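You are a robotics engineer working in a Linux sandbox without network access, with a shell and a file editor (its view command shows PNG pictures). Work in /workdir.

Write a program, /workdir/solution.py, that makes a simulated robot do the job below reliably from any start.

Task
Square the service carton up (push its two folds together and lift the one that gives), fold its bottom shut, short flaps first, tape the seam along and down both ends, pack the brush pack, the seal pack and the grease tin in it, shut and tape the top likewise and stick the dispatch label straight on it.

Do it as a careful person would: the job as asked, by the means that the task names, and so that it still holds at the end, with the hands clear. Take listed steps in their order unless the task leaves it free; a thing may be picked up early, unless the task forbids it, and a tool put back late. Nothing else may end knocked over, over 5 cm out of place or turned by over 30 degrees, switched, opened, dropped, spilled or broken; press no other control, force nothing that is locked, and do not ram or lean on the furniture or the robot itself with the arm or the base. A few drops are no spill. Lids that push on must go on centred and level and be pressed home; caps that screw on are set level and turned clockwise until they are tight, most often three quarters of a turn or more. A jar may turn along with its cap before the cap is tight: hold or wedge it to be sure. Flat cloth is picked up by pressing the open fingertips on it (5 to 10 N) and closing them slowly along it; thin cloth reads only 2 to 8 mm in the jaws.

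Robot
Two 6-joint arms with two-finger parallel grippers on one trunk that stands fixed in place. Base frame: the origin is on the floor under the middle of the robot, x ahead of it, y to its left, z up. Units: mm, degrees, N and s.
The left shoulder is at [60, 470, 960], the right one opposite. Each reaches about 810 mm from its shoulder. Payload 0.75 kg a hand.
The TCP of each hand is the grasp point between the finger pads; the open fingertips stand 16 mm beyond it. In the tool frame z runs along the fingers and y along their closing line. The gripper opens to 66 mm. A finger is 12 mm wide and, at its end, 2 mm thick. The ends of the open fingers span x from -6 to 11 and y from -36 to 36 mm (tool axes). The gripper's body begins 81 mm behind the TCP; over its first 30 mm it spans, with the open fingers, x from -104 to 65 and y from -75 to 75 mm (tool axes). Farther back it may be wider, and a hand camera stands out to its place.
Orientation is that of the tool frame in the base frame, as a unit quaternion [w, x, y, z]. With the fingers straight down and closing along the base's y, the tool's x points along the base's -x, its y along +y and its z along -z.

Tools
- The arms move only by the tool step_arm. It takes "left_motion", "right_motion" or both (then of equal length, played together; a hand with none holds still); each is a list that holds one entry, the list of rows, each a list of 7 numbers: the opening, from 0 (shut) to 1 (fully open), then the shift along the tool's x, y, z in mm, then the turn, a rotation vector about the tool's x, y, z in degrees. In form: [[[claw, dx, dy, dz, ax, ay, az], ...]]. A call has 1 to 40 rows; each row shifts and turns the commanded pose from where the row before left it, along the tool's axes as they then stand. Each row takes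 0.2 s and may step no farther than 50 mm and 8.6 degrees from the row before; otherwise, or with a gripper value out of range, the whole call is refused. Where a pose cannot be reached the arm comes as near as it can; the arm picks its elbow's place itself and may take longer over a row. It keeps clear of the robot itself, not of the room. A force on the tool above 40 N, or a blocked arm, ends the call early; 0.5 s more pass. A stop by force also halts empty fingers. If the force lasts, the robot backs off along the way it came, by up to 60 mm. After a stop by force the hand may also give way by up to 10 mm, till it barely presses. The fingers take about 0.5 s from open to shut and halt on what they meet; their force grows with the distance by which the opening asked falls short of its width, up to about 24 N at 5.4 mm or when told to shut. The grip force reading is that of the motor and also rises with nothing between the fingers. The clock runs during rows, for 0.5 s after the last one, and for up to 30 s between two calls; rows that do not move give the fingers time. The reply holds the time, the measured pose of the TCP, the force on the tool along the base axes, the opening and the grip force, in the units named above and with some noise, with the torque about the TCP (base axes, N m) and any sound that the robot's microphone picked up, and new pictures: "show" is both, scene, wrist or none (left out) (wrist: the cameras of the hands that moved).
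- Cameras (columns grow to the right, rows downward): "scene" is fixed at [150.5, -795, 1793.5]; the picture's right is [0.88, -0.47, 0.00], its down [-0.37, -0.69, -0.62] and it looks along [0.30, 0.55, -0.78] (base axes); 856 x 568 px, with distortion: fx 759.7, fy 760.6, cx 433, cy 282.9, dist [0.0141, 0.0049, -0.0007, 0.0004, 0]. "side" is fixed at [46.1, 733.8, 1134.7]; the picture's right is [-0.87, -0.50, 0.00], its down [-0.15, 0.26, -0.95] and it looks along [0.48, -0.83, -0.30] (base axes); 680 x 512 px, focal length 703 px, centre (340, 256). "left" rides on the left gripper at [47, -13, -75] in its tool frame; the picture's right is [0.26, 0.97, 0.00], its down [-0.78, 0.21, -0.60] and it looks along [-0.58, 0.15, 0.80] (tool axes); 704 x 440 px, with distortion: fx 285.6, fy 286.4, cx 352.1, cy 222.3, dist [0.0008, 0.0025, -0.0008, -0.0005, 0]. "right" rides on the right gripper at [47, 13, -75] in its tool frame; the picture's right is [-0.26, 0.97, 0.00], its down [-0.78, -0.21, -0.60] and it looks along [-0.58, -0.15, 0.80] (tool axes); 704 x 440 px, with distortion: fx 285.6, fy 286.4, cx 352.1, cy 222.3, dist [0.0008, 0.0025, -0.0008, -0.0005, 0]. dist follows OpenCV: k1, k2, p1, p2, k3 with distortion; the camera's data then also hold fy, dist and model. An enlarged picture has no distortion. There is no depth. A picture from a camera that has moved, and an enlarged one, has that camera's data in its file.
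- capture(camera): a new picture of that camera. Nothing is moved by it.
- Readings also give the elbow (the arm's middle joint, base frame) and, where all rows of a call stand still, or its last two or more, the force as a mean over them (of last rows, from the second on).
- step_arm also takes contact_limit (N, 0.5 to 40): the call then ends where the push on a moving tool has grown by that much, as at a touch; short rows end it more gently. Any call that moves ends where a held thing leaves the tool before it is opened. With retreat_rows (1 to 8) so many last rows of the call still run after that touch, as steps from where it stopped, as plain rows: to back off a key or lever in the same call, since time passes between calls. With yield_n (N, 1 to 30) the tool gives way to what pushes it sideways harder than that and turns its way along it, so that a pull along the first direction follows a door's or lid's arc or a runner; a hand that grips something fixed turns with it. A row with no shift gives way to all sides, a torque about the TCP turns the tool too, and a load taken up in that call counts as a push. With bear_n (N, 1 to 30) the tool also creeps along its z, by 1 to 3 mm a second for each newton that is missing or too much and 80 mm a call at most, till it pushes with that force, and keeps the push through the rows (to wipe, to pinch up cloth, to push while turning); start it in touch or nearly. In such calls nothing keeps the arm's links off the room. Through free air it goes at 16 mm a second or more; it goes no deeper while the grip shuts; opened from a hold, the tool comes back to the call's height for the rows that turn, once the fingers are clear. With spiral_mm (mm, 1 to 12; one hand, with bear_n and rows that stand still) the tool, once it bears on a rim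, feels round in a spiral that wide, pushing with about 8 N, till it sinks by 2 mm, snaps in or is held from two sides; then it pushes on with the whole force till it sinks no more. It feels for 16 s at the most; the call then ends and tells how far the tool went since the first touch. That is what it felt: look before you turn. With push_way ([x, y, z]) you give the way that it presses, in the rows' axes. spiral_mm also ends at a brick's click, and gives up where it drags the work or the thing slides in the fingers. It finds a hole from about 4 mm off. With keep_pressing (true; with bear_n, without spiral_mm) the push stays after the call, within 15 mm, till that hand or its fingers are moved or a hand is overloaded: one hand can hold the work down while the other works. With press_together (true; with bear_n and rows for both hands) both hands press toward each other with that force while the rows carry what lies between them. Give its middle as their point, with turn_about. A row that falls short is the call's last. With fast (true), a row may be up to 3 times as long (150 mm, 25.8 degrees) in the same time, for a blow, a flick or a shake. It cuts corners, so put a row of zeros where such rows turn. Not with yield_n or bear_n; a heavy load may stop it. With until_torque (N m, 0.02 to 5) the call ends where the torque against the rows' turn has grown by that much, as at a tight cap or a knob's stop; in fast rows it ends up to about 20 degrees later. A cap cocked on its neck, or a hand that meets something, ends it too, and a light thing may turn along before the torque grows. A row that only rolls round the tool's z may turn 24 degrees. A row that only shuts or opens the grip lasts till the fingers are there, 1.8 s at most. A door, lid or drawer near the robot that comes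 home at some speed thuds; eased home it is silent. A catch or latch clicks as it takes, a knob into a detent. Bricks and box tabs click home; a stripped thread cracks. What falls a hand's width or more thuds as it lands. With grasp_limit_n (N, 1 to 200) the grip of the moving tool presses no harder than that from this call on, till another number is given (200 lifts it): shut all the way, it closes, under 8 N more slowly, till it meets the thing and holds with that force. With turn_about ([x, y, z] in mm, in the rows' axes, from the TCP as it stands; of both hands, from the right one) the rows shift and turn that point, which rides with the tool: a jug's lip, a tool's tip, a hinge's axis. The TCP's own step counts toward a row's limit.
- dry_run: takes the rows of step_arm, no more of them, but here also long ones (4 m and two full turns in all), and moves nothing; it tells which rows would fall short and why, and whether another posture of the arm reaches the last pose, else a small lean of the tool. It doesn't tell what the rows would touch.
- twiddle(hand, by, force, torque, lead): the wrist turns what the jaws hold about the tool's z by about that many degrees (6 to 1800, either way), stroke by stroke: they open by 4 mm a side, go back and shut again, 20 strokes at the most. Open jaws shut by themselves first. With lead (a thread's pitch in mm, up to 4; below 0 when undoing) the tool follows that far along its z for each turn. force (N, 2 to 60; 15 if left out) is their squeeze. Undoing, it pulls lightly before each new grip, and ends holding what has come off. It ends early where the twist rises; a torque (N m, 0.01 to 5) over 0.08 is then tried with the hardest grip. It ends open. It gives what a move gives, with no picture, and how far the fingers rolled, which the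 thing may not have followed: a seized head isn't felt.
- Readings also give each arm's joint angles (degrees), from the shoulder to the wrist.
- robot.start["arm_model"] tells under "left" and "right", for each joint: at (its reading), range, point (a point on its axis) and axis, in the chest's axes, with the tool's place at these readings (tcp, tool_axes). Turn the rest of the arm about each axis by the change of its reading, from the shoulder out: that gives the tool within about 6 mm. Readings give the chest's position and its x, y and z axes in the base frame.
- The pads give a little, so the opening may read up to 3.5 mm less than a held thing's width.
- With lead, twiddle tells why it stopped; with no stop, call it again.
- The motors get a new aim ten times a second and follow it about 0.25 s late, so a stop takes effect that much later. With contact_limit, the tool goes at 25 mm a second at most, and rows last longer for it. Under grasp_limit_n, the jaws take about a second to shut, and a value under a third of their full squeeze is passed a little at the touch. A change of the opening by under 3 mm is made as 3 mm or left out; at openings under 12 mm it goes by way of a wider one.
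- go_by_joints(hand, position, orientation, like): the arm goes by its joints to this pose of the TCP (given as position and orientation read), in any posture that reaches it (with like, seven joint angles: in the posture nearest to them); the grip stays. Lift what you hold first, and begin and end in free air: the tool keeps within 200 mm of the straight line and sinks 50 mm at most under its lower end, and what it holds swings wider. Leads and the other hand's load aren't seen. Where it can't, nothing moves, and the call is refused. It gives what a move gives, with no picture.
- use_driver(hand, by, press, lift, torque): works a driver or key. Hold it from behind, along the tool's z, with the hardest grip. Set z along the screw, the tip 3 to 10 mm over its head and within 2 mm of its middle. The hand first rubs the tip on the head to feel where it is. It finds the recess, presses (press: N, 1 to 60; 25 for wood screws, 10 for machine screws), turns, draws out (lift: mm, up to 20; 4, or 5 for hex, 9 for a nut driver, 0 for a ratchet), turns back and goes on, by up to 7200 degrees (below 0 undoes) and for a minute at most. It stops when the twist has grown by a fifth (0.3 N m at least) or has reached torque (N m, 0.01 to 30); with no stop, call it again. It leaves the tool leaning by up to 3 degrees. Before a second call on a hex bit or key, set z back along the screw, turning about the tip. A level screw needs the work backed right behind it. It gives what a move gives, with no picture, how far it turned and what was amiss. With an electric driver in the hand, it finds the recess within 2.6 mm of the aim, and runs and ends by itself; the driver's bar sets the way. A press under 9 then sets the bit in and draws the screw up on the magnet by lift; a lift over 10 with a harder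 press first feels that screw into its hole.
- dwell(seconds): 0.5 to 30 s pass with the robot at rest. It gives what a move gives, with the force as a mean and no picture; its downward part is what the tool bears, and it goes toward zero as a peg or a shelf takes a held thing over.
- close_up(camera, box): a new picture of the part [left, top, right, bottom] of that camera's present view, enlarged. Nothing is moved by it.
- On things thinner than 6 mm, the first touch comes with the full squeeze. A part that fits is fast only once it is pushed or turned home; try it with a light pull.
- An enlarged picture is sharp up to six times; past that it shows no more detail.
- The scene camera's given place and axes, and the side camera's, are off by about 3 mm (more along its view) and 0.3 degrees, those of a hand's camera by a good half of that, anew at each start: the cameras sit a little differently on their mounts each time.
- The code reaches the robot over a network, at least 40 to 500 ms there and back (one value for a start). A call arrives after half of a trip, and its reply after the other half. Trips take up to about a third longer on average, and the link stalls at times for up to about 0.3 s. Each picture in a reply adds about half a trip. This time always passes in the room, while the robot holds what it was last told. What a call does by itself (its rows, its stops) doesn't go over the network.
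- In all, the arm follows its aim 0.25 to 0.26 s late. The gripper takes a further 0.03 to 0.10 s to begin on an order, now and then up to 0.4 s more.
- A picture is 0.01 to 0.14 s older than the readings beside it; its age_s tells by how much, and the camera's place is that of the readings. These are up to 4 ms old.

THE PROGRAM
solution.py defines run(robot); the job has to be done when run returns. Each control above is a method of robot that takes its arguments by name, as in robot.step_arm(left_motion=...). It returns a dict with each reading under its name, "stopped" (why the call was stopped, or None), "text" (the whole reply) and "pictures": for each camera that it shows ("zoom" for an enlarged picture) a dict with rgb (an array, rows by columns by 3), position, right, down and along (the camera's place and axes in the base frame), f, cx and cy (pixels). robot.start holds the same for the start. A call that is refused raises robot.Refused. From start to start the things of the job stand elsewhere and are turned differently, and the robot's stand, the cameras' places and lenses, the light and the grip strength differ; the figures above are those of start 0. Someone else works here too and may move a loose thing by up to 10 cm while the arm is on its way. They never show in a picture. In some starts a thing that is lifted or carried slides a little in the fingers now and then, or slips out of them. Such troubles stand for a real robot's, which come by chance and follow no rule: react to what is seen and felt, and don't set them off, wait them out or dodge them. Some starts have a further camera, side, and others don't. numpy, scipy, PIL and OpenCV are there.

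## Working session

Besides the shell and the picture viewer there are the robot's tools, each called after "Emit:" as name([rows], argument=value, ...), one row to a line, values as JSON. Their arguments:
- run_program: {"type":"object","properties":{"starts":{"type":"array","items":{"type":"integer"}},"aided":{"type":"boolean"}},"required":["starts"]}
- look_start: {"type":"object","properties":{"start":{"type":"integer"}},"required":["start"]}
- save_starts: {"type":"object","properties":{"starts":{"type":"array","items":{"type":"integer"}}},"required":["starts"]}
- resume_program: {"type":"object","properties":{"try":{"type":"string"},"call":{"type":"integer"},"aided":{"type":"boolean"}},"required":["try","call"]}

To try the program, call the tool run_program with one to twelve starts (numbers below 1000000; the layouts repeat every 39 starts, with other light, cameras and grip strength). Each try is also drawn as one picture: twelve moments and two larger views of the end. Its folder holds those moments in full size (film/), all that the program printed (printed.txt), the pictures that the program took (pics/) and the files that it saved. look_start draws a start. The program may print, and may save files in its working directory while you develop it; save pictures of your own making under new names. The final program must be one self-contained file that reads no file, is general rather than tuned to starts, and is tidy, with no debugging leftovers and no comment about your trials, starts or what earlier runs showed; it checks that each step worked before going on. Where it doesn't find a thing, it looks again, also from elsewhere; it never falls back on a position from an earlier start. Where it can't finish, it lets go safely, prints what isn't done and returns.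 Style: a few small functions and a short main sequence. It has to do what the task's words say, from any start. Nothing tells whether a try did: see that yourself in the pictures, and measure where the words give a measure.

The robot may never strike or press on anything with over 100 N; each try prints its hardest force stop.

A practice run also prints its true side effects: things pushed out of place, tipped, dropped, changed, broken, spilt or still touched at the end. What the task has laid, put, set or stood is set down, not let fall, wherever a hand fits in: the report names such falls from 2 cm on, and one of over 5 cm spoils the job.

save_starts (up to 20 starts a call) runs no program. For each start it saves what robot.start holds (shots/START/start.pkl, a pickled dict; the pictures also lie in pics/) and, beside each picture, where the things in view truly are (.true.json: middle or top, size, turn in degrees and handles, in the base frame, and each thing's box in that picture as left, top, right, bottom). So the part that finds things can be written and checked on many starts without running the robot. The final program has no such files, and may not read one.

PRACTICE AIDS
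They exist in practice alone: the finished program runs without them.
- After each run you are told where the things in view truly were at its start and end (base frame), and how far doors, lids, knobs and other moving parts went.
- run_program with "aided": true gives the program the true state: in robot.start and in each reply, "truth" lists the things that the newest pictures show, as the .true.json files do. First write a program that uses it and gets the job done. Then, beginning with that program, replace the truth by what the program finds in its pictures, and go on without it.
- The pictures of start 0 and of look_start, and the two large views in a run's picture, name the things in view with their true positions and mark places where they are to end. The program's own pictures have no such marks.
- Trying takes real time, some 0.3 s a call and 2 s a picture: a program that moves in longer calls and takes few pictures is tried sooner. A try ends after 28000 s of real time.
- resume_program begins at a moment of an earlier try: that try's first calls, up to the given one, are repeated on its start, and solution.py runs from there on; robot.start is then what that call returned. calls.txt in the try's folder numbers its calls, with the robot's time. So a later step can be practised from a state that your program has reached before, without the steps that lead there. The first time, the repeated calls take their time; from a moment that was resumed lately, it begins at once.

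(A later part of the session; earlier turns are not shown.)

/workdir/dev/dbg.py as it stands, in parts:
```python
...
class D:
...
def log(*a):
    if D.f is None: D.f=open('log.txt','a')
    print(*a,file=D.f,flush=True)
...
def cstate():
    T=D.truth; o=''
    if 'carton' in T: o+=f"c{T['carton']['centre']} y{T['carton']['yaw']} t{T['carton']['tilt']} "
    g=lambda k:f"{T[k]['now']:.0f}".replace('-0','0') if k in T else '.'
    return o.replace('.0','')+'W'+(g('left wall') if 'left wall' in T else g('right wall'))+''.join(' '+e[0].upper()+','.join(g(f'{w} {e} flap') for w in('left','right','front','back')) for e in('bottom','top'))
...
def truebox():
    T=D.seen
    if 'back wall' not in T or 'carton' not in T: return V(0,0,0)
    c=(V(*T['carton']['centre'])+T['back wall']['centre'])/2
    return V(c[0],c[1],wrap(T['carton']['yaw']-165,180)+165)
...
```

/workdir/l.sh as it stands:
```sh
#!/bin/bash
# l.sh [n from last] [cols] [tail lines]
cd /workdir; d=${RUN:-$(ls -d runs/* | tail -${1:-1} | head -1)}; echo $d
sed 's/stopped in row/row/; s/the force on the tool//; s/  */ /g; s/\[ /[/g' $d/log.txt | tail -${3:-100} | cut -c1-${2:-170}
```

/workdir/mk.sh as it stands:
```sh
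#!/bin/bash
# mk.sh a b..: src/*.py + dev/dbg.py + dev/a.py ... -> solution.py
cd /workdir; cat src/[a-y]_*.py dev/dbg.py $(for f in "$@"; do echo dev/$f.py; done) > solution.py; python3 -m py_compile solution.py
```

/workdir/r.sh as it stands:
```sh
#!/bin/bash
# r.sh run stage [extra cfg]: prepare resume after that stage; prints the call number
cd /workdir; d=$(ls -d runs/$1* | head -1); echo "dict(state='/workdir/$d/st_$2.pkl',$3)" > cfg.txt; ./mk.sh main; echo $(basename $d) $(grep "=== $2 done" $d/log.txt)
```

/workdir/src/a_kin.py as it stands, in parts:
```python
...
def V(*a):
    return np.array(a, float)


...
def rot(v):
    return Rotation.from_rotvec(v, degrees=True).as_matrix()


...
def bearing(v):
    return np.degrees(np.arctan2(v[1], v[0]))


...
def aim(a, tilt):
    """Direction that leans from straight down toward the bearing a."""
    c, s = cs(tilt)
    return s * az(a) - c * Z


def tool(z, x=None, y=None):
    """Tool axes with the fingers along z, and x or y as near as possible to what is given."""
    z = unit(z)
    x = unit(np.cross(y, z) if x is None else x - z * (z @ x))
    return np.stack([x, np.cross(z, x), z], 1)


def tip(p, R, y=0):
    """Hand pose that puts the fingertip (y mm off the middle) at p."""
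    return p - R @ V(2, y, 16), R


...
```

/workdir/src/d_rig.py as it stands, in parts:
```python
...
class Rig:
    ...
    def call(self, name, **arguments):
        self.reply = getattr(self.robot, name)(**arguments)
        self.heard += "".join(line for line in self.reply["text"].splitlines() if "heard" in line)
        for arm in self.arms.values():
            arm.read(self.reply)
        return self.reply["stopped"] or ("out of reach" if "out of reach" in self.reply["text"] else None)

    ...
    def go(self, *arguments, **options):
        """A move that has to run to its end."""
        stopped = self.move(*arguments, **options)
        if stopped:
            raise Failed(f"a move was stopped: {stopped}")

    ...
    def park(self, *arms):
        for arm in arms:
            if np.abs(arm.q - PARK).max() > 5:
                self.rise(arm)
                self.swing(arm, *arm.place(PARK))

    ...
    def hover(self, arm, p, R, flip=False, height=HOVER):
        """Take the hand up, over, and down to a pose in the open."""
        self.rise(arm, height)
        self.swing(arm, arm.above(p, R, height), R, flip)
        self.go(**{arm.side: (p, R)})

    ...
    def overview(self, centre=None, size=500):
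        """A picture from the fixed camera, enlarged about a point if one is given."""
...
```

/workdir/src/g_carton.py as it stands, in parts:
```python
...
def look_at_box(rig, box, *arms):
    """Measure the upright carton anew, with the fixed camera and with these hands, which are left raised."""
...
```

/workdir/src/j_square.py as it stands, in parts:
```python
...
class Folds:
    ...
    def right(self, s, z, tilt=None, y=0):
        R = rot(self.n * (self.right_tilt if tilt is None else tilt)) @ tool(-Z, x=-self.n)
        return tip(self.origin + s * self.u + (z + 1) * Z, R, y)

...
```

```bash
cd /workdir && cat src/j_square.py src/k_close.py src/y_main.py dev/main.py dev/dbg.py
```

```text
# ---------------------------------------------------------------- squaring up

class Folds:
    """Poses of the two shut hands at the folds of the flat carton; s runs from the left fold to the right one."""

    def __init__(self, pose, offset, tilt, lean, camera, right_tilt):
        self.u = az(wrap(pose[2] + 90, 180) - 90)
        self.n = np.cross(Z, self.u)
        self.fold = V(*pose[:2], TABLE) - 185 * self.u
        self.origin = self.fold + offset * self.n
        self.tilt, self.lean, self.camera, self.right_tilt = tilt, lean, camera, right_tilt

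    def left(self, s, z, more=0):
        R = rot(self.n * -(self.tilt + more)) @ rot(self.u * self.lean) @ tool(-Z, x=self.camera * self.n)
        return tip(self.origin + s * self.u + (z + 1 + 8 * cs(self.lean)[1]) * Z, R)

    def right(self, s, z, tilt=None, y=0):
        R = rot(self.n * (self.right_tilt if tilt is None else tilt)) @ tool(-Z, x=-self.n)
        return tip(self.origin + s * self.u + (z + 1) * Z, R, y)

    def corner(self, angle, ds, dz, tilt, y=0):
        """The right hand at the fold that rises, with the short walls at that angle."""
        c, s = cs(angle)
        return self.right(220 + 150 * c + 3 * s + ds, 150 * s + dz, tilt, y)

    def tube(self):
        """Where the squared tube will lie."""
        return V(*(self.fold + 110 * self.u)[:2], bearing(self.u), 82)


def squaring_way(rig, bench, pose, margin):
    """The plainest way to take the flat carton at this pose, as (cost, how, points that the hands take up)."""
    ways = itertools.product((-25, 0, 28), (33, 40), (0, 15, 30), (-1, 1), (33, 22))
    if pinch_turn(rig, Folds(pose, 0, 0, 0, 1, 0).tube()) is None:
        return None
    for how in sorted(ways, key=lambda w: w[2] + w[1] - w[4]):
        folds = Folds(pose, *how)
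        left, right = folds.left(-14, 0, 5), folds.right(384, 5)
        if rig.left.reaches(*folds.left(15, 0), margin=margin / 2) and rig.right.reaches(*right, margin=margin / 2):
            hands = np.r_[hand_points(*left), hand_points(*right)]
            if (bench.gap(hands) > margin and min(left[0][0], right[0][0]) > bench.edge + 15 + margin
                    and hands[:, 2].min() > TABLE - 3 and rig.right.reaches(*folds.corner(125, -26, 0, 33, 17), margin=margin / 4)):
                return 2 * (how[2] + how[1] - how[4]), how, hands
    return None


def squaring_plan(rig, bench):
    """Where to slide the flat carton, how to take it there, and the points that all this sweeps."""
    flat = bench.at[FLAT]
    way = squaring_way(rig, bench, flat, 7)
    if way:
        return flat, *way[1:]
    turns = {0, round(wrap(np.clip(wrap(flat[2] + 90, 180), -8, 30) - 90 - flat[2], 180)), round(wrap(105 - flat[2], 180))}
    steps, best = np.arange(-220, 141, 20), (np.inf,)
    for cost, *shift in sorted((np.hypot(x, y) + 4 * abs(a), x, y, a) for x in steps for y in steps for a in turns):
        pose = flat + shift
        if cost < best[0] and pose[0] > bench.edge + 65:
            swept = np.concatenate([patch(flat + k * V(*shift), 370, 250) for k in (.3, .65, 1)])
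            way = bench.gap(swept) > min(10, bench.gap(patch(flat, 370, 250))) and squaring_way(rig, bench, pose, 18)
            if way and cost + way[0] < best[0]:
                best = cost + way[0], pose, way[1], np.r_[way[2], swept]
    if len(best) == 1:
        raise Failed("there is no room to square the carton up")
    return best[1:]


def slide(rig, start, goal):
    """Drag the flat carton with the open right hand pressed on it."""
    def pose(k, force=0):
        folds = Folds(start + k * (goal - start), 0, 0, 0, 1, 0)
        return *tip(folds.fold + 195 * folds.u + 7 * Z, tool(-Z, x=-folds.n)), -force * Z

    rig.park(rig.left)
    rig.right.opening = 66
    p, R, _ = pose(0)
    rig.hover(rig.right, p + 40 * Z, R)
    rig.go(40, right=[pose(0), pose(0, 18)])
    rig.go(60, 15, right=[pose(k, 18) for k in (.25, .5, .75, 1)])
    p, R, _ = pose(1)
    rig.go(60, right=[(p, R), (p + 40 * Z, R)])


def make_room(rig, bench, site):
    """Shift packs and slide the flat carton till both hands can get at its folds; tells how they can."""
    for _ in range(6):
        start = bench.locate(rig, FLAT, rig.left, rig.right)
        goal, how, points = squaring_plan(rig, bench)
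        points = np.r_[points, patch(site, 290, 230)]
        if bench.in_the_way(points, 14):
            clear_away(rig, bench, points, 14)
        elif goal is start:
            return Folds(goal, *how)
        if goal is not start:
            slide(rig, start, goal)
            bench.at[FLAT] = goal
    raise Failed("the flat carton does not get to where it can be squared")


def push_folds(rig, folds):
    """Push the two folds together and lift the right one till the short walls stand at 75 degrees."""
    u, left, right = folds.u, rig.left, rig.right
    left.opening = right.opening = 0
    rig.hover(left, *folds.left(-14, 40))
    rig.hover(right, *folds.right(384, 40))
    zl = rig.touch(left, *folds.left(-14, 0)) - 1
    zr = rig.touch(right, *folds.right(384, 0))
    rig.go(40, left=folds.left(-14, zl), right=folds.right(384, zr + 8))
    rig.go(25, touching=True, left=[(*folds.left(0, zl), f * u) for f in (0, 22)],
           right=[(*folds.right(370, zr + 8), -f * u) for f in (0, 22)])
    arc = [(8, 26, 33), (20, 13, 30), (30, 9, 25), (45, 7, 20), (60, 7, 12), (75, 7, 5)]
    rig.go(35, left=[(*folds.left(0, zl, a / 12), f * u) for a, f, _ in arc],
           right=[(*folds.corner(a, 0, zr + 5, min(t, folds.right_tilt)), -f * rot(folds.n * -a * .4) @ u) for a, f, t in arc])
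    return zl, zr


def overbend(rig, folds, zl, zr):
    """Take the raised corner in the fork of the right hand and bend the walls past square, so that they stay so."""
    def fork(angle, ds, dz, k=1):
        return *folds.corner(angle, ds, zr + 5 + dz, 5 + 28 * k, 15 * k + 2), 0 * Z, 30 * k

    rig.go(25, 15, right=[fork(75, -2, -4, k / 4) for k in (1, 2, 3, 4)])
    rig.go(25, touching=True, right=[fork(75, -2, 6), fork(75, -26, 6), fork(75, -26, -4)])
    rig.go(100, left=[folds.left(-15, zl + 15, 6), folds.left(-25, zl + 100), folds.left(-80, zl + 220)])
    rig.go(45, touching=True, right=[fork(a, -26, -4) for a in (90, 105, 120, 133)])
    rig.call("dwell", seconds=30)
    rig.go(45, touching=True, right=[fork(a, -26, -3) for a in (120, 105, 90)] + [fork(90, -26, 45)])


def look_at_tube(rig, guess):
    point = V(*guess[:2], TABLE + 100)
    views = [view_from_above(rig, arm, point) for arm in (rig.left, rig.right)] + [rig.overview(point, 480)]
    return search(views, lying, guess, (12, 12, 4, 8))


def square_up(rig, bench, site):
    """Open the flat carton into a tube; tells where that lies."""
    folds = make_room(rig, bench, site)
    overbend(rig, folds, *push_folds(rig, folds))
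    tube, share = look_at_tube(rig, folds.tube())
    if share < .45 or tube[3] < 65:
        raise Failed("the carton has not opened up")
    del bench.at[FLAT]
    return tube


def pinch(tube, turn, up=21, back=0):
    """The right hand at the upper bottom flap of the lying tube, which it bends up a little."""
    u, (c, s) = az(tube[2]), cs(tube[3])
    n = np.cross(Z, u)
    p = V(*tube[:2], TABLE) + 147 * c * u + (147 * s + 1.5 + up) * Z - (101 + back) * n
    return p, rot(u * -25) @ tool(rot(Z * turn) @ n, x=u)


def pinch_turn(rig, tube):
    return next((t for t in (25, 10, -5, -20, -35) if rig.right.reaches(*pinch(tube, t, 0, 45))), None)


def stand_up(rig, tube, site):
    """Lift the tube by a bottom flap and stand it on its top flaps at the site."""
    turn, u, right = pinch_turn(rig, tube), az(tube[2]), rig.right
    if turn is None:
        raise Failed("the tube's flap is out of reach")
    rig.park(rig.left)
    right.opening = 40
    p, R = pinch(tube, turn)
    rig.hover(right, *pinch(tube, turn, 0, 45))
    rig.go(60, right=[pinch(tube, turn, 0, 5), (p, R)])
    rig.grip(right, 0)
    if not 1 < right.width < 8:
        raise Failed("the tube's flap is not in the hand")
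    c, s = cs(tube[3])
    middle = V(*tube[:2], TABLE + 75 * s) + 73.5 * c * u
    straight, goal = pinch(tube, turn, 0, 5)[0], V(*site[:2], TABLE + 126)

    def hand(k, place, yaw=0):
        M = rot(Z * yaw) @ rot(u * -90 * k)
        return place + M @ (p + k * (straight - p) - middle), M @ rot(u * 25 * k) @ R

    path = []
    for k in np.linspace(0, 1, 10)[1:]:
        c, s = cs(90 * k)
        path.append(hand(k, V(*(middle + (goal - middle) * k * k)[:2], TABLE + 126 * s + 75 * c + 85 * k)))
    yaw = wrap(site[2] - tube[2])
    rig.go(100, 30, right=path + [hand(1, goal + 85 * Z, yaw * k / 8) for k in range(1, 9)] + [hand(1, goal + 15 * Z, yaw)])
    rig.go(30, right=hand(1, goal, yaw))
    rig.grip(right, 26)
    rig.go(right=(right.p + 60 * Z, right.R))
    return look_at_box(rig, Box(site, ON_FLAPS, tube[3] - 3), rig.left, right)


# ---------------------------------------------------------------- folding and taping

def on_flap(box, flap, angle, face, along=0, depth=17, way=1):
    """Place for a fingertip that bends a flap inward (way -1: outward); its face, leaning so, bears on the flap's edge."""
    crease, inward = box.crease(flap)
    hinge = np.cross(Z, inward)
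    edge = rot(hinge * angle) @ (75 * Z - 3 * way * inward)
    return crease + along + edge - depth * rot(hinge * way * max(way * angle, face)) @ Z


def fold_short(rig, box, flap):
    """Bend a short flap far past shut and hold it there, so that it stays nearly shut."""
    hinge = np.cross(Z, box.crease(flap)[1])

    def pose(angle, up=0):
        lean = np.interp(angle, (60, 110), (35, 0))
        aside = 1 - lean / 35
        R = rot(hinge * lean) @ tool(aim(bearing(box.l), 19 * aside), x=-box.l)
        return tip(on_flap(box, flap, angle, 59, 18 * aside * box.l, np.interp(angle, (0, 59), (10, 18))) + up * Z, R)

    start = box.flaps[flap] - 4
    rig.right.opening = 0
    rig.hover(rig.right, *pose(start, 25))
    rig.go(40, right=[pose(a) for a in np.linspace(start, 148, 18)])
    rig.call("dwell", seconds=30)
    rig.go(70, touching=True, right=[pose(a, 6) for a in range(148, 90, -10)] + [pose(95, 70)])
    box.flaps[flap] = 79


def corner_pinch(box, back=0):
    """The left hand at the near corner of the left long flap."""
    crease, inward = box.crease("left")
    c, s = cs(box.flaps["left"])
    up = c * Z + s * inward
    R = tool(-.906 * box.u - .423 * up, x=-up)
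    return crease + 58 * up + 93 * box.u - back * R[:, 2], R


def fold_shorts(rig, box, site):
    """Take the carton to the site by a long flap, and hold it so while the short flaps are folded."""
    left = rig.left
    left.opening = 44
    rig.hover(left, *corner_pinch(box, 50))
    rig.go(50, left=corner_pinch(box))
    rig.grip(left, 0)
    if not 1 < left.width < 8:
        raise Failed("the long flap is not in the hand")
    box = Box(site, box.height, box.shear, box.flaps.values())
    rig.go(50, 15, touching=True, left=[corner_pinch(box), (*corner_pinch(box), -5 * Z)])
    box = look_at_box(rig, box, rig.right)
    for flap in ("far", "near", "far", "near"):
        if box.flaps[flap] < 72:
            fold_short(rig, box, flap)
            box = look_at_box(rig, box, rig.right)
    if min(box.flaps["far"], box.flaps["near"]) < 68:
        raise Failed("the short flaps do not stay folded")
    return box


def wedge(box, z):
    """The open right hand between the edges of the short flaps."""
    return tip(box.at(0, -38, z), tool(-Z, x=box.l))


def fold_longs(rig, box):
    """Shut the long flaps over the short ones; the left hand is left holding them."""
    def left_tips(angle, force=0):
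        tilt = 43 - .6 * min(angle, 0)
        normal = rot(box.u * -angle) @ box.l
        place = on_flap(box, "left", angle, -90, 53 * box.u, 23) + 5 * normal
        return *tip(place, tool(aim(bearing(-box.l), tilt), x=-Z)), -force * normal

    def right_tip(angle, up=0, force=0):
        lean = np.interp(angle, (-40, 5, 45, 90), (-28, 18, 10, -15))
        R = rot(box.u * lean) @ tool(-Z, x=box.u)
        return *tip(on_flap(box, "right", angle, lean + 24, -25 * box.u, 18) + up * Z, R), -force * Z

    rig.right.opening = 66
    rig.hover(rig.right, *wedge(box, 40))
    rig.go(35, right=wedge(box, -30))
    rig.go(left=corner_pinch(box))
    rig.grip(rig.left, 30)
    start = box.flaps["left"] - 16
    p, R, _ = left_tips(start)
    rig.go(120, 50, left=[corner_pinch(box, 45), (corner_pinch(box, 45)[0] + 80 * box.l, rig.left.R), (p + 25 * box.l, R, 0 * Z, 66)])
    rig.go(40, left=[left_tips(a, max(a, 0) / 7) for a in np.linspace(start, 42, 8)])
    rig.go(60, touching=True, right=[(*wedge(box, -20), 0 * Z, 40), (*wedge(box, 130), 0 * Z, 0)])
    start = box.flaps["right"] - 8
    rig.go(120, 60, right=[(right_tip(start)[0] + 75 * Z, rig.right.R), right_tip(start, 45)])
    rig.go(40, left=[left_tips(a, a / 4.5) for a in (54, 66, 78, 90)])
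    rig.go(40, right=[right_tip(a, 0, max(a, 0) / 7) for a in np.linspace(start, 91, 12)])
    rig.go(40, 20, left=[holding(box, turn, 18, roll) for turn, roll in ((-85, 4), (-60, 5), (-35, 4), (-35, 0))])
    rig.go(80, right=[right_tip(90), right_tip(90, 100)])
    box.flaps.update(near=90, far=90, left=90, right=90)


def gun_grasp(pose, tilt):
    G = rot(Z * pose[2])
    return V(*pose[:2], TABLE + 29) + G @ GRIP, G @ rot(Y * -tilt) @ DOWN


def take_gun(rig, bench):
    right = rig.right
    p, R = gun_grasp(bench.locate(rig, GUN, right), 35)
    right.opening = 50
    rig.hover(right, p + 70 * Z, R)
    rig.go(60, right=(p, R))
    rig.grip(right, 0)
    if abs(right.width - 21) > 5:
        raise Failed("the tape gun is not in the hand")
    rig.go(100, right=(p + 90 * Z, R))


def return_gun(rig, bench):
    right = rig.right
    p, R = gun_grasp(bench.at[GUN], 39)
    rig.swing(right, p + 260 * Z, R, speed=150)
    rig.go(100, right=(p + 25 * Z, R))
    rig.go(30, right=(p - 1 * Z, R))
    rig.grip(right, 50)
    rig.go(80, right=(p + 80 * Z, R))


def turn_gun(rig, box, s, z, lean, flip):
    """Turn the gun about its roller, which stays where it is, into the other posture of the wrist."""
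    arm, roller = rig.right, (rot(Y * -40) @ DOWN).T @ (ROLLER - GRIP)
    q0, q1, joints = arm.q, arm.solve(*gun_pose(box, s, z, lean)[:2], flip), []
    for k in np.linspace(0, 1, 41)[1:]:
        q = q0 + k * (q1 - q0)
        for _ in range(6):
            axes, points, p, R = chain("right", q)
            p = p + R @ roller
            q[:3] += np.degrees(np.linalg.solve(np.cross(axes, p - points)[:3].T, box.at(s, 0, z) - arm.error[6:] - p))
        joints.append(q)
    rig.follow(arm, joints, 200)


def lay_tape(rig, box):
    """Roll the tape up the far end, along the seam and down the near end, and cut it there."""
    def roll(speed, *goals, touching=True):
        rig.heard = ""
        rig.go(speed, 25, touching, right=[gun_pose(box, *goal) for goal in goals])
        return rig.heard

    rig.rise(rig.right)
    p, R, _ = gun_pose(box, -100, 40, 0)
    rig.swing(rig.right, p - 170 * box.l, R, speed=120)
    roll(100, (-145, 30, -4), (-140, -46, 0), touching=False)
    roll(30, (-130, -46, 0), touching=False)
    roll(27, (-76, -46, 0), (-76, -16, 0), (-125, -16, 0))
    roll(50, (-125, 19, 0), (-95, 22, -5), touching=False)
    roll(30, (-95, 8, -5), (-95, 8, -5, -20 * Z), (-25, 8, -5, -20 * Z))
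    rig.go(80, left=[holding(box), holding(box, z=30), aside(box, z=30), aside(box, z=4)])
    rig.go(40, left=aside(box, 18))
    roll(40, (25, 8, -5, -17 * Z), (104, 8, -5, -12 * Z), (108, 39, 0))
    lean = near_lean(box)
    turn_gun(rig, box, 108, 39, lean - 10, True)
    roll(60, (140, 29, lean - 8), (140, -9, lean - 2), touching=False)
    roll(25, (124, -9, lean - 2), (112, -9, lean, -3 * box.u), (112, -36, lean, -3 * box.u))
    roll(60, *[(112, -44, a, -3 * box.u) for a in (55, 45, 38)])
    roll(60, (150, -35, 38), (150, 50, 45))
    turn_gun(rig, box, 150, 50, 0, False)
    rig.go(80, left=[aside(box), aside(box, z=50)])


# ---------------------------------------------------------------- the job

def let_go(rig):
    """Open both hands and take them up, clear of everything."""
    for arm in rig.arms.values():
        arm.push = 0 * Z
        arm.anchor()
        rig.grip(arm, 66)
        rig.move(60, **{arm.side: (arm.p + 30 * Z, arm.R)})
        rig.rise(arm)


def attempt(rig, step, *arguments, tries=3):
    """Do a step; if it fails, let go and begin it again."""
    for left in reversed(range(tries)):
        try:
            return step(rig, *arguments)
        except Failed as trouble:
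            if not left:
                raise
            print(f"{trouble}; trying again")
            let_go(rig)


def dev(robot):
    def survey(S):
        S['bench']=b=Bench(look_around(S['rig'])); log(b.edge,b.end,*[f'{k.name[:5]}{p.round()}' for k,p in b.at.items()])
    def site(S): S['site']=choose_site(S['rig'],S['bench'],ON_FLAPS)
    def square(S): site(S); S['tube']=square_up(S['rig'],S['bench'],S['site'])
    def stand(S): S['box']=stand_up(S['rig'],S['tube'],S['site'])
    def shorts(S): S['box']=fold_shorts(S['rig'],S['box'],S['site'])
    def longs(S): fold_longs(S['rig'],S['box'])
    def gun(S): take_gun(S['rig'],S['bench'])
    def tape(S): D.box=S['box']; lay_tape(S['rig'],S['box']); D.box=None
    def back(S): return_gun(S['rig'],S['bench'])
    stages(robot,[(f.__name__,f) for f in (survey,square,stand,shorts,longs,gun,tape,back)])
# ---- development harness
import pickle, os, traceback, time
np.set_printoptions(precision=1, suppress=True, linewidth=200)
class D:
    f=None; n=0; truth={}; seen={}; views=[]; rig=None; quiet=False
def log(*a):
    if D.f is None: D.f=open('log.txt','a')
    print(*a,file=D.f,flush=True)
def note(r):
    D.truth={t['name'].replace('service carton ','').replace('service ',''):t for t in r.get('truth',[])}; D.seen.update(D.truth)
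class Spy:
    def __init__(s,r): s.r=r; s.start=r.start; s.Refused=r.Refused; note(r.start)
    def __getattr__(s,name):
        def f(**k):
            r=getattr(s.r,name)(**k); D.n+=1; note(r); return r
        return f
def cstate():
    T=D.truth; o=''
    if 'carton' in T: o+=f"c{T['carton']['centre']} y{T['carton']['yaw']} t{T['carton']['tilt']} "
    g=lambda k:f"{T[k]['now']:.0f}".replace('-0','0') if k in T else '.'
    return o.replace('.0','')+'W'+(g('left wall') if 'left wall' in T else g('right wall'))+''.join(' '+e[0].upper()+','.join(g(f'{w} {e} flap') for w in('left','right','front','back')) for e in('bottom','top'))
def where():
    F=[f for f in traceback.extract_stack()[:-2] if f.name not in('go','move','follow','swing','park','run','_move','<module>','main','f','g','<lambda>','dev','rise','hover','roll','touch') and 'solution' in f.filename]
    return f'{F[-1].name[:14]}:{F[-1].lineno}' if F else ''
_m=Rig.move
def _move(s,*a,**k):
    h0=len(s.heard); r=_m(s,*a,**k); o=f"#{D.n} {where()}"
    for h in SHOULDER:
        if k.get(h) is not None:
            g=k[h][-1] if isinstance(k[h],list) else k[h]; A=s.arms[h]
            o+=f" {h[0].upper()}{A.p.round().astype(int)} e{(A.p-g[0]).round().astype(int)} F{V(*s.reply[h+'_wrist_force']).round().astype(int)} w{A.width:.0f}"
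    t=D.truth.get('red tape gun')
    if getattr(D,'box',None) and t and 'handles' in t:
        B=Box(truebox(),D.box.height); c=V(*t['centre']); h=V(*t['handles'][0]); g=np.degrees(np.arctan2((h-c)@B.u,(h-c)[2]))-11.2; c_,s_=cs(g); c-=B.at()
        o+=f" gun{g:.0f} roller{V(c@B.u-141.5*s_+50.5*c_,c@B.l,c[2]-141.5*c_-50.5*s_).round().astype(int)} t{t['tilt']:.0f}"
    c=cstate(); c,D.c=('' if c==getattr(D,'c','') else c),c
    if (not D.quiet and 'view_from' not in o and 'look_at' not in o and (c or min(A.p[2] for A in s.arms.values() if k.get(A.side) is not None)<1030 or 'gun' in o)) or r: log(o,'STOP '+str(r)[:90] if r else '',s.heard[h0:][:60],c)
    return r
Rig.move=_move
def keep(v,tag=''):
    D.views.append(dict(n=D.n,tag=tag or where(),name=v.name,q=v.q,K=v.K,dist=v.dist,given=v.given,p=v.p,R=v.R,jpg=cv2.imencode('.jpg',v.rgb[...,::-1],[cv2.IMWRITE_JPEG_QUALITY,95])[1],truth=dict(D.truth),seen=dict(D.seen))); return v
_v,_o=Rig.view,Rig.overview
Rig.view=lambda s,*a,**k:keep(_v(s,*a,**k))
Rig.overview=lambda s,*a,**k:keep(_o(s,*a,**k))
def snap(name,P,size=400):
    for cam in('scene','side'):
        if not hasattr(D,cam): setattr(D,cam,View(cam,D.rig.robot.capture(camera=cam)['pictures'][cam]))
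        c=getattr(D,cam); fr=V(*c.rgb.shape[1::-1]); half=fr*min(.5,size*c.K[0,0]/norm(P-c.p)/fr[1]/2); m=np.clip(c.project(P),half,fr-half)
        r=D.rig.robot.close_up(camera=cam,box=[int(v) for v in(*(m-half),*(m+half))]); cv2.imwrite(f'{name}_{cam[1]}.png',r['pictures']['zoom']['rgb'][...,::-1])
    log('   snap',name,cstate())
def run(robot):
    robot=Spy(robot)
    try: dev(robot)
    except Exception as e: log('EXC',traceback.format_exc()[-700:] if not isinstance(e,Failed) else repr(e)); print('EXC',repr(e)[:150])
    finally: pickle.dump((D.views,D.seen,D.rig and D.rig.errors),open('views.pkl','wb'))
import io
KINDS={k.name:k for k in(BRUSH,SEAL,TIN,LABEL,GUN,FLAT,LEAFLET)}
class Pk(pickle.Pickler):
    def persistent_id(s,o):
        if isinstance(o,Kind): return o.name
        if isinstance(o,Spy): return 'robot'
def save_state(S,name):
    S['n']=D.n; S['seen']=D.seen; S['stage']=name; sc=S['rig'].reply; S['rig'].reply={k:v for k,v in sc.items() if k not in('pictures',)}
    flat=lambda o:{'__c':type(o).__name__,**{k:flat(v) for k,v in vars(o).items()}} if type(o).__name__ in('Rig','Arm','Bench','Box','Folds','View') else ({k:flat(v) for k,v in o.items()} if type(o) is dict else o)
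    with open(f'st_{name}.pkl','wb') as f: Pk(f).dump(flat(S))
    log(f'=== {name} done call={D.n} t={sc["time_s"]:.0f}')
def load_state(path,robot):
    class U(pickle.Unpickler):
        def persistent_load(s,i): return robot if i=='robot' else KINDS[i]
    def un(o):
        if type(o) is not dict: return o
        o={k:un(v) for k,v in o.items()}
        if '__c' not in o: return o
        c=globals()[o.pop('__c')]; x=c.__new__(c); x.__dict__.update(o); return x
    S=un(U(open(path,'rb')).load()); r=S['rig']; r.left,r.right=r.arms['left'],r.arms['right']; D.n=S['n']; D.seen.update({k:v for k,v in S['seen'].items() if k not in D.seen}); D.rig=r
    return S
def truebox():
    T=D.seen
    if 'back wall' not in T or 'carton' not in T: return V(0,0,0)
    c=(V(*T['carton']['centre'])+T['back wall']['centre'])/2
    return V(c[0],c[1],wrap(T['carton']['yaw']-165,180)+165)
def spy(name,fmt):
    o,n=(globals(),name) if '.' not in name else (globals()[name.split('.')[0]],name.split('.')[1])
    f=o[n] if type(o) is dict else getattr(o,n)
    def g(*a,**k):
        t=time.time()
        try: r=f(*a,**k)
        except Failed as e: log('  !',name,e); raise
        m=fmt(r,*a)
        if m: log('  >',name,m,f'({time.time()-t:.0f}s)' if time.time()-t>8 else '')
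        return r
    o.__setitem__(n,g) if type(o) is dict else setattr(o,n,g)
def tr(k):
    t=D.seen.get({'tape gun':'red tape gun'}.get(k.name,k.name))
    if k is FLAT and 'carton' in D.seen: t=D.seen['carton']; return V(*(V(*t['centre'])+75*az(t['yaw']))[:2],t['yaw'])
    return V(*t['centre'][:2],t['yaw']) if t else None
spy('Bench.locate',lambda r,b,rig,k,*a:f'{k.name} {r} true {tr(k)}')
spy('search',lambda r,*a:f'{r[0].round()} share {r[1]:.2f} true {truebox()} {cstate()}')
spy('squaring_plan',lambda r,rig,b:f'{b.at[FLAT]} -> {r[0]} {r[1]}')
spy('choose_site',lambda r,rig,b,h:f'{r} score {site_score(rig,b,Box(r,h)):.0f}')
def stages(robot,L):
    cfg=eval(open('/workdir/cfg.txt').read()); S={}; names=[n for n,_ in L]; i=0
    if cfg.get('state'): S=load_state(cfg['state'],robot); i=names.index(S['stage'])+1
    else: D.rig=S['rig']=Rig(robot)
    for n,f in L[i:]:
        D.quiet=n in cfg.get('quiet',('survey',)) or cfg.get('quiet')=='all'; f(S); save_state(S,n)
        if n in cfg.get('snap',()): snap(n,V(400,-170,830),520)
        if n==cfg.get('stop'): break
```

```bash
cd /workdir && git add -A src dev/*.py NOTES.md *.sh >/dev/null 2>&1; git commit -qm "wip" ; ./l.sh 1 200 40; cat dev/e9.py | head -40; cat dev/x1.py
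```

```text
runs/067_start1
#144 fold_shorts:1441 L[123 724 1050] e[-1 0 -10] F[2 6 4] w0 c[390, -67, 866] y169 t90 W91 B0,0,0,-2 T.,0,2,0
0 true 2.6 r 70 ang -11 lat 2 [376. -143. 169.] 90 B3,0,0,-2 T0,.,2,0 [8. 7. 2.]
20 true 7.2 r 69 ang -6 lat 1 [359.5 -140.5 169. ] 90 B7,0,0,-2 T0,.,1,0 [8. 6. 4.]
40 true 22.3 r 65 ang 10 lat 2 [359.5 -140.5 169. ] 90 B22,0,0,-2 T0,.,1,0 [5. 5. 9.]
60 true 50.3 r 58 ang 39 lat 1 [366.5 -140.5 169. ] 90 B50,0,0,-2 T0,.,2,-1 [0. 1. 9.]
80 true 26.7 r 24 ang -51 lat -3 [306.5 -123.5 169. ] 86 B27,0,0,-2 T0,.,2,-1 [-5. -5. -0.]
100 true 23.2 r 17 ang -111 lat -11 [306.5 -123.5 169. ] 86 B23,0,0,-3 T0,.,1,-1 [-7. -6. -1.]
110 true 23.7 r 17 ang -121 lat -16 [311.5 -124.5 169. ] 86 B24,0,0,-3 T0,.,1,-1 [-7. -4. 6.]
120 true 31.4 r 18 ang -129 lat -17 [317.5 -125.5 169. ] 86 B31,0,0,-3 T0,.,2,-1 [-5. -5. 14.]
130 true 36.0 r 20 ang -121 lat -17 [325. -126.5 169. ] 86 B36,0,0,-4 T0,.,3,-2 [-4. -6. 16.]
140 true 40.6 r 23 ang -119 lat -17 [332.5 -128.5 170. ] 86 B41,0,0,-4 T0,.,3,-3 [-2. -6. 20.]
 > search [376. -139. 170. 86. 2. -5. 64. -3.] share 0.65 true [305. -125. 170.] c[323, -50, 866] y170 t90 W86 B23,0,0,-4 T0,0,.,-1 
0 true -0.0 r 95 ang 43 lat 2 [305. -125. 170.] 86 B23,0,0,-4 T.,0,1,-1 [-5. -6. -2.]
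20 true -0.0 r 109 ang 54 lat 3 [305. -125. 170.] 86 B23,0,0,-4 T.,0,1,-1 [-7. -6. -2.]
40 true -0.0 r 121 ang 65 lat 3 [305. -125. 170.] 86 B23,0,0,-4 T0,.,1,-1 [-7. -6. -1.]
60 true -0.0 r 128 ang 76 lat 4 [305. -125. 170.] 86 B23,0,0,-4 T0,.,1,-1 [-7. -6. -0.]
80 true -0.0 r 130 ang 86 lat 13 [305. -125. 170.] 86 B23,0,0,-4 T0,.,1,-1 [6. 6. -0.]
100 true -0.0 r 130 ang 94 lat 22 [305. -125. 170.] 86 B25,0,0,-4 T0,0,1,-1 [6. 5. -1.]
110 true -0.0 r 129 ang 98 lat 25 [305. -125.5 170. ] 86 B25,0,0,-4 T0,.,1,-1 [6. 5. -0.]
120 true -0.0 r 127 ang 102 lat 25 [305. -125.5 170. ] 86 B23,0,0,-4 T0,.,1,-1 [5. 6. -1.]
130 true -0.0 r 123 ang 106 lat 25 [305. -125.5 170. ] 86 B23,0,0,-4 T.,0,1,-1 [1. 1. 3.]
140 true -0.0 r 122 ang 110 lat 25 [303.5 -125.5 170. ] 86 B23,0,0,-4 T.,0,1,-1 [1. 1. 3.]
 > search [369. -134. 172. 90. 78. -6. 59. -2.] share 0.67 true [302.5 -123. 172. ] c[319, -48, 866] y172 t90 W86 B23,-1,0,-4 T0,0,.,0 
=== shorts done call=208 t=537
def tip(p,R,y=0): return (p-R@V(2,y,16),R)
def run(robot):
    b=Bot(robot); b.claw['right']=0
    def flap(name,m,hold=0):
        b.pic('scene'); T=b.seen; W=V(*T[name+' wall']['centre']); O=V(*T[{'left':'right','right':'left'}[name]+' wall']['centre']); a=unit(T[name+' bottom flap']['axis']); e=np.cross(a,Z); e*=np.sign(e@(O-W)); H=W+46.5*Z+1.5*e; k=np.cross(Z,e)
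        s=a*np.sign(-a[1]); ph0=T[name+' bottom flap']['now']
        def P(ph,off=0):
            t=np.interp(ph,[0,60,110],[35,35,0]); l=.33*(1-t/35); R=rot(k*t)@tool(-Z*np.cos(l)-s*np.sin(l),x=s)
            q=rot(k*ph)@(75*Z-4*e)-rot(k*59)@Z*np.interp(ph,[0,59],[10,18]) if ph<59 else rot(k*ph)@(np.interp(ph,[60,120,160],[57,57,57])*Z-4*e)
            return (*tip(H+q+off*Z-s*18*(1-t/35),R),0)
        b.go(right=(b.pose('right')[0]*V(1,1,0)+1090*Z,b.pose('right')[1],0)); b.go(right=[P(ph0,80),P(ph0,15)],v=120)
        b.go(right=[P(p) for p in np.arange(ph0,m+1,8)],v=30,tag=f'{name}{m}'); b.carton()
        for i in range(hold//30): b.call('dwell',seconds=30)
        b.carton()
        b.go(right=[P(p,6) for p in np.arange(m,m-50,-10)]+[P(m-50,70)],v=60,free=False); b.carton()
    flap('right',148,30); flap('right',148,60); flap('right',148,120); b.call('dwell',seconds=30); b.carton(); flap('left',148,120); b.call('dwell',seconds=30); b.carton(); b.go(right=(b.pose('right')[0]+100*Z,b.pose('right')[1]))
def fold_short(rig, box, flap):
    hinge = np.cross(Z, box.crease(flap)[1])
    def pose(angle, up=0):
        lean = np.interp(angle, (60, 110), (35, 0)) if flap=='far' else np.interp(angle, (60, 105, 125), (35, 0, -22))
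        aside = min(1,1 - lean / 35)
        R = rot(hinge * lean) @ tool(aim(bearing(box.l), 19 * aside), x=-box.l)
        return tip(on_flap(box, flap, angle, 59, 22 * aside * box.l, np.interp(angle, (0, 59), (10, 18))) + up * Z, R)
    start = box.flaps[flap] - 4
    rig.right.opening = 0; D.quiet=True
    rig.hover(rig.right, *pose(start, 25))
    for a in (0,20,40,60,80,100,110,120,130,140):
        rig.go(40, touching=a>0, right=[pose(a-5),pose(a)])
        rig.overview(); T=D.seen; n={'far':'left','near':'right'}[flap]; W=V(*T[n+' wall']['centre'])+47*Z; e=np.cross(T[n+' bottom flap']['axis'],Z); e=e*np.sign(e@box.crease(flap)[1]); d=rig.right.p+rig.right.R@V(2,0,16)-W
        log(a,'true',T[n+' bottom flap']['now'],'r',round(np.hypot(d@e,d[2])),'ang',round(np.degrees(np.arctan2(d@e,d[2]))),'lat',round(d@np.cross(Z,e)),truebox(),cstate().split(' W')[1],V(*rig.reply['right_wrist_force']).round())
    rig.call("dwell", seconds=30)
    rig.go(70, touching=True, right=[pose(a, 6) for a in range(140, 90, -10)] + [pose(95, 70)])
    box.flaps[flap] = 76
def fold_shorts(rig,box,site):
    rig.park(rig.left)
    for f in('far','near'): fold_short(rig,box,f); box=look_at_box(rig,box,rig.right)
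    return boxbash: git: command not found
```

```bash
cd /workdir
mkdir -p bak; cat > dev/x1.py <<'E'
def fold_short(rig, box, flap):
    crease, inward = box.crease(flap)
    def pose(h, z, k=0, force=0):
        R = rot(np.cross(Z, inward) * 42 * (1 - k)) @ tool(aim(bearing(box.l), 19 * k), x=-box.l)
        return *tip(crease + h * inward + z * Z + 20 * k * box.l, R), -force * Z
    rig.right.opening = 0; D.quiet=True
    rig.hover(rig.right, *pose(-18, 100)[:2])
    for i,g in enumerate([(-18,80),(-12,70,0,3),(-6,64,0,6),(0,58,0,8),(15,44,0,8),(30,30,0,8),(44,14,0,9),(45,6,.5,10),(45,2,1,10),(45,-12,1,11),(45,-22,1,12),(45,-31,1,13),(45,-36,1,13)]):
        rig.go(40, touching=i>0, right=pose(*g))
        rig.overview(); T=D.seen; n={'far':'left','near':'right'}[flap]; W=V(*T[n+' wall']['centre'])+47*Z; e=np.cross(T[n+' bottom flap']['axis'],Z); e=e*np.sign(e@box.crease(flap)[1]); d=rig.right.p+rig.right.R@V(2,0,16)-W
        log(g[:2],'h,z',round(d@e),round(d[2]),'lat',round(d@np.cross(Z,e)),truebox(),cstate().split(' W')[1],V(*rig.reply['right_wrist_force']).round())
    rig.call("dwell", seconds=30)
    rig.go(70, touching=True, right=[pose(45,0,1),pose(45,90,1)])
    box.flaps[flap] = 76
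def fold_shorts(rig,box,site):
    rig.park(rig.left)
    for f in('far','near'): fold_short(rig,box,f); box=look_at_box(rig,box,rig.right)
    return box
E
./r.sh 066 stand "stop='shorts'"; ./mk.sh x1 main
```

```text
066_start1 === stand done call=142 t=386
```

Emit:
resume_program(try="066_start1", call=142, aided=true)

```text
start 1: the program ran to its end; ended at 534 s after 72 calls; force stops 0; side effects: none; picture: runs/068_start1/film.png
truly, at the start (base frame, mm): service carton middle [435.0, -66.0, 742.0], turned -100.0 degrees; brush pack middle [335.0, 120.0, 755.0], turned 16.0 degrees; service carton inside top [391.0, -59.0, 818.0], turned -100.0 degrees; seal pack middle [433.0, 399.0, 753.0], turned -142.0 degrees; grease tin middle [553.0, 334.0, 757.0], turned 23.0 degrees; dispatch label middle [525.0, 218.0, 815.0], turned -91.0 degrees; label feeder middle [551.0, 217.0, 777.0], turned -91.0 degrees; service carton front bottom flap middle [348.0, -51.0, 742.0], turned to 0.0 degrees (shut 90.0, open 0.0); service carton back bottom flap middle [322.0, -199.0, 751.0], turned to 0.0 degrees (shut 90.0, open 0.0); service carton left bottom flap middle [358.0, -17.0, 748.0], turned to 0.0 degrees (shut 90.0, open 0.0); service carton back wall middle [410.0, -214.0, 751.0], turned to 178.0 degrees (shut 90.0, open 0.0); service carton left wall middle [441.0, -32.0, 748.0], turned to 2.0 degrees (shut 90.0, open 0.0); service carton right bottom flap middle [320.0, -234.0, 744.0], turned to -0.0 degrees (shut 90.0, open 0.0); service carton right wall middle [404.0, -249.0, 744.0], turned to 2.0 degrees (shut 90.0, open 0.0); service carton front top flap middle [523.0, -81.0, 742.0], turned to 0.0 degrees (shut 90.0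, open 0.0); service carton left top flap middle [525.0, -46.0, 748.0], turned to 0.0 degrees (shut 90.0, open 0.0)
truly, at the end (base frame, mm): service carton middle [392.0, -60.0, 866.0], turned 169.0 degrees; brush pack middle [376.0, 275.0, 755.0], turned 1.0 degrees; service carton inside top [377.0, -136.0, 911.0], turned 169.0 degrees; seal pack middle [433.0, 399.0, 753.0], turned -142.0 degrees; grease tin middle [553.0, 334.0, 757.0], turned 23.0 degrees; dispatch label middle [525.0, 218.0, 815.0], turned -91.0 degrees; service carton front bottom flap middle [392.0, -60.0, 955.0], turned to -0.0 degrees (shut 90.0, open 0.0); service carton right bottom flap middle [305.0, -120.0, 922.0], turned to 76.1 degrees (shut 90.0, open 0.0); service carton back bottom flap middle [364.0, -215.0, 955.0], turned to -4.8 degrees (shut 90.0, open 0.0); service carton left bottom flap middle [452.0, -152.0, 924.0], turned to 74.1 degrees (shut 90.0, open 0.0); service carton right wall middle [269.0, -114.0, 866.0], turned to 91.2 degrees (shut 90.0, open 0.0); service carton back wall middle [365.0, -212.0, 866.0], turned to 88.8 degrees (shut 90.0, open 0.0); service carton left wall middle [488.0, -158.0, 866.0], turned to 91.2 degrees (shut 90.0, open 0.0); service carton front top flap middle [392.0, -61.0, 778.0], turned to 0.8 degrees (shut 90.0, open 0.0); service carton right top flap middle [269.0, -114.0, 782.0], turned to 0.0 degrees (shut 90.0, open 0.0); service carton back top flap middle [365.0, -211.0, 778.0], turned to 1.2 degrees (shut 90.0, open 0.0)
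truly, parts that move: service carton front bottom flap turns from 90 (shut) to 0 (open) degrees: 0 at the start, 0 to 0 on the way, -0 at the end; service carton back bottom flap turns from 90 (shut) to 0 (open) degrees: 0 at the start, -7.1 to 0 on the way, -4.8 at the end; service carton left bottom flap turns from 90 (shut) to 0 (open) degrees: 0 at the start, -0.3 to 130.4 on the way, 74.1 at the end; service carton back wall turns from 90 (shut) to 0 (open) degrees: 178 at the start, 88.5 to 178 on the way, 88.8 at the end; service carton left wall turns from 90 (shut) to 0 (open) degrees: 2 at the start, 2 to 91.5 on the way, 91.2 at the end; service carton right bottom flap turns from 90 (shut) to 0 (open) degrees: -0 at the start, -0 to 133.3 on the way, 76.1 at the end; service carton right wall turns from 90 (shut) to 0 (open) degrees: 2 at the start, 2 to 91.5 on the way, 91.2 at the end; service carton front top flap turns from 90 (shut) to 0 (open) degrees: 0 at the start, 0 to 3.6 on the way, 0.8 at the end
EXC Failed('a move was stopped: out of reach')
```

```bash
cd /workdir && ./l.sh 1 170 40
```

```text
runs/068_start1
#144 fold_shorts:1438 L[123 725 1050] e[0 1 -10] F[2 6 4] w0 c[390, -67, 866] y169 t90 W91 B0,0,0,-2 T.,0,2,0
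(-18, 80) h,z -18 80 lat 1 [376.5 -143. 169. ] 91 B0,0,0,-2 T0,.,2,0 [1. 1. 3.]
(-12, 70) h,z -14 72 lat 2 [376.5 -143. 169. ] 91 B0,0,0,-2 T0,.,2,0 [6. 5. 10.]
(-6, 64) h,z -7 72 lat 1 [376.5 -143.5 169. ] 91 B5,0,0,-2 T0,.,2,0 [6. 7. 11.]
(0, 58) h,z -2 71 lat 1 [376.5 -143.5 169. ] 91 B9,0,0,-2 T0,.,1,0 [5. 5. 14.]
(15, 44) h,z 26 62 lat 1 [387.5 -144.5 169. ] 91 B39,0,0,-2 T0,.,2,-1 [-0. 2. 12.]
(30, 30) h,z 46 39 lat 1 [390.5 -145.5 169. ] 91 B63,0,0,-2 T0,.,2,0 [0. 2. 7.]
(44, 14) h,z 41 8 lat 2 [374.5 -143.5 169. ] 91 B83,0,0,-2 T0,.,1,0 [3. 2. 6.]
(45, 6) h,z 44 -3 lat 2 [374.5 -140.5 170. ] 89 B96,0,0,-2 T0,.,2,0 [-4. -5. 2.]
(45, 2) h,z 45 -6 lat -4 [375.5 -138.5 172. ] 87 B101,0,0,-7 T0,.,2,0 [-9. -5. 5.]
(45, -12) h,z 46 -22 lat -8 [375.5 -141. 172. ] 87 B118,0,0,-7 T0,.,1,2 [2. 2. 8.]
(45, -22) h,z 48 -33 lat -9 [376.5 -142.5 171. ] 87 B126,0,0,-6 T0,.,1,2 [2. 2. 6.]
(45, -31) h,z 56 -45 lat -10 [382. -145.5 170. ] 87 B130,0,0,-5 T0,.,1,2 [-1. 2. 6.]
(45, -36) h,z 66 -51 lat -11 [392. -147.5 168. ] 87 B125,0,0,-5 T0,.,1,2 [1. 2. 5.]
 > search [414. -150. 167. 89. -1. -3. 69. -6.] share 0.73 true [412.5 -149.5 169. ] c[431, -75, 866] y169 t90 W87 B74,0,0,-5 T.,0,1,1 
(-18, 80) h,z -11 80 lat 3 [412.5 -149.5 169. ] 87 B74,0,0,-5 T.,0,1,1 [1. 1. 3.]
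(-12, 70) h,z -6 72 lat 3 [412.5 -149.5 169. ] 87 B74,1,0,-5 T.,0,1,1 [0. 1. 10.]
(-6, 64) h,z 0 72 lat 3 [412.5 -147.5 169. ] 87 B74,6,0,-5 T.,0,2,0 [-6. -5. 14.]
(0, 58) h,z 7 71 lat 3 [412.5 -147.5 169. ] 87 B74,11,0,-5 T.,0,2,0 [-5. -5. 19.]
(15, 44) h,z 45 42 lat 3 [389.5 -143.5 169. ] 87 B74,63,0,-5 T0,0,1,1 [-6. -5. 4.]
(30, 30) h,z 37 24 lat 3 [414. -149. 169.] 87 B74,61,0,-5 T.,0,1,1 [-10. -7. 1.]
(44, 14) h,z 43 9 lat 3 [418.5 -149.5 169. ] 88 B74,80,0,-5 T.,0,1,1 [-8. -6. 4.]
(45, 6) h,z 43 -1 lat 3 [420.5 -145.5 169. ] 88 B74,95,0,-5 T.,0,4,0 [8. 4. 4.]
(45, 2) h,z 44 -5 lat 8 [419. -145.5 166. ] 90 B74,102,0,-7 T.,0,3,0 [8. 5. 4.]
(45, -12) h,z 41 -19 lat 10 [418.5 -147. 166. ] 91 B74,122,0,-7 T.,0,2,1 [2. 2. 8.]
(45, -22) h,z 43 -32 lat 11 [416. -149. 166.] 92 B74,133,0,-6 T.,0,1,2 [2. 2. 6.]
(45, -31) h,z 56 -43 lat 11 [403. -145.5 168. ] 91 B74,132,0,-5 T.,0,1,2 [2. 1. 6.]
(45, -36) h,z 68 -49 lat 12 [392. -143.5 169. ] 92 B74,128,0,-5 T0,0,1,2 [2. 1. 6.]
#214 view_from_abov:658 R[352 -98 1082] e[5 2 0] F[-1 -2 -1] w0 STOP out of reach 
EXC Failed('a move was stopped: out of reach')
```

```bash
cd /workdir; tail -3 runs/068_start1/calls.txt | cut -c1-400; ls runs/068_start1 | head -20; grep -n "out of reach" -r runs/0[0-6]*/printed.txt runs/0[0-6]*/log.txt | cut -c1-330 | tail -6
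```

```text
212 526.9 s step_arm
213 527.9 s step_arm
214 533.9 s step_arm
calls.txt
film
film.png
log.txt
pics
printed.txt
solution.py
views.pkl
runs/054_start1/log.txt:25:#26  t809 R p[ 262.2 -118.4 1059.1] e[-7.5  4.5  4.8] r0.6 F[-14.8  -1.   -0.2] w24.3 STOP right hand out of reach, approached as far as the arm can: row 2 (row 2: joint 4 at its end (1 is at the shoul
runs/054_start1/log.txt:28:#28  t810 R p[ 267.1 -115.3 1052.6] e[-2.6  7.6 10.3] r1.7 F[-12.9   7.1  11.4] w26.3 STOP right hand out of reach, approached as far as the arm can: row 4 (row 4: joint 4 at its end (1 is at the shoul
runs/056_start0/log.txt:7:#6  t14 L p[449.  207.5 838.3] e[-11.  -32.5  13.3] r18.0 F[ 1. -3.  2.] w66.0 STOP left hand out of reach, approached as far as the arm can: row 6 (row 6: joint 4 at its end (1 is at the should
runs/059_start1/log.txt:2:#2  t845 R p[ 166.9 -319.6 1169. ] e[13.  34.9  3.9] r4.4 F[-6.   6.9  0.1] w22.7 STOP right hand out of reach, approached as far as the arm can: row 7 (row 7: joint 4 at its end (1 is at the shoul
runs/068_start1/log.txt:29:#214 view_from_abov:658 R[ 352  -98 1082] e[5 2 0] F[-1 -2 -1] w0 STOP out of reach  
runs/068_start1/log.txt:30:EXC Failed('a move was stopped: out of reach')
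```

```bash
cd /workdir && cat dev/off.py | head -50; cat dev/fake.py | head -50
```

```text
import pickle,sys,time,glob
for f in sorted(glob.glob('/workdir/src/[a-z]_*.py')): exec(open(f).read())
np.set_printoptions(precision=1,suppress=True,linewidth=200)
def draw(v,model,x,col=(0,255,0),im=None,s=1):
    if im is None: im=cv2.resize((255*(v.rgb[...,::-1]/255.)**.75).astype(np.uint8),None,fx=s,fy=s)
    E,F=model(x)
    for a,b in E:
        P=a+(b-a)*np.linspace(0,1,int(norm(b-a)/6)+2)[:,None]; P=P[~hidden(v.p,P,F)&((P-v.p)@v.R[:,2]>30)]
        for u in v.project(P)*s+(s-1)/2: cv2.circle(im,(int(round(u[0])),int(round(u[1]))),1,col,-1)
    return im
def montage(ims,cols,w,out='/tmp/m.png'):
    h=max(int(i.shape[0]*w/i.shape[1]) for i in ims); o=np.zeros((h*((len(ims)+cols-1)//cols),w*cols,3),np.uint8)
    for k,i in enumerate(ims):
        hh=int(i.shape[0]*w/i.shape[1]); o[k//cols*h:k//cols*h+hh,k%cols*w:k%cols*w+w]=cv2.resize(i,(w,hh),interpolation=cv2.INTER_AREA)
    cv2.imwrite(out,o)
def loadrun(d):
    L,seen,err=pickle.load(open(d+'/views.pkl','rb')); out=[]
    for k in L:
        p,R=k['given']; K=k['K']
        v=View(k['name'],dict(rgb=cv2.imdecode(k['jpg'],1)[...,::-1],f=K[0,0],fy=K[1,1],cx=K[0,2],cy=K[1,2],dist=k['dist'],position=p,right=R[:,0],down=R[:,1],along=R[:,2]),k['q']).correct(err)
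        v.tag,v.n,v.truth,v.seen=k['tag'],k['n'],k['truth'],k['seen']; out.append(v)
    if 'left wood' not in err:
        for n in list(err): err[n+' wood']=wood_tone([v for v in out if v.name==n])
        [v.correct(err) for v in out]
    return out,seen,err
def show(v): return (255*(v.rgb[...,::-1]/255.)**.75).astype(np.uint8)
LAY=pickle.load(open('/workdir/dev/lay.pkl','rb')); LAY[1]['tape gun']=V(550,-436,-9)
class O: pass
def fake(s):
    rig=O(); rig.left,rig.right=Arm('left'),Arm('right'); rig.arms={'left':rig.left,'right':rig.right}
    L=LAY[s]; b=Bench.__new__(Bench); b.edge=L['edge']; b.at={k:L[k.name] for k in (GUN,LEAFLET,FLAT,LABEL,*PACKS)}
    if b.at[LEAFLET] is None or abs(b.at[LEAFLET][2])>16: b.at[LEAFLET]=V(b.edge+490,b.at[FLAT][1],0)
    b.at={k:V(*p) for k,p in b.at.items()}; b.at[LABEL][2]=wrap(b.at[LABEL][2],180)
    return rig,b
```

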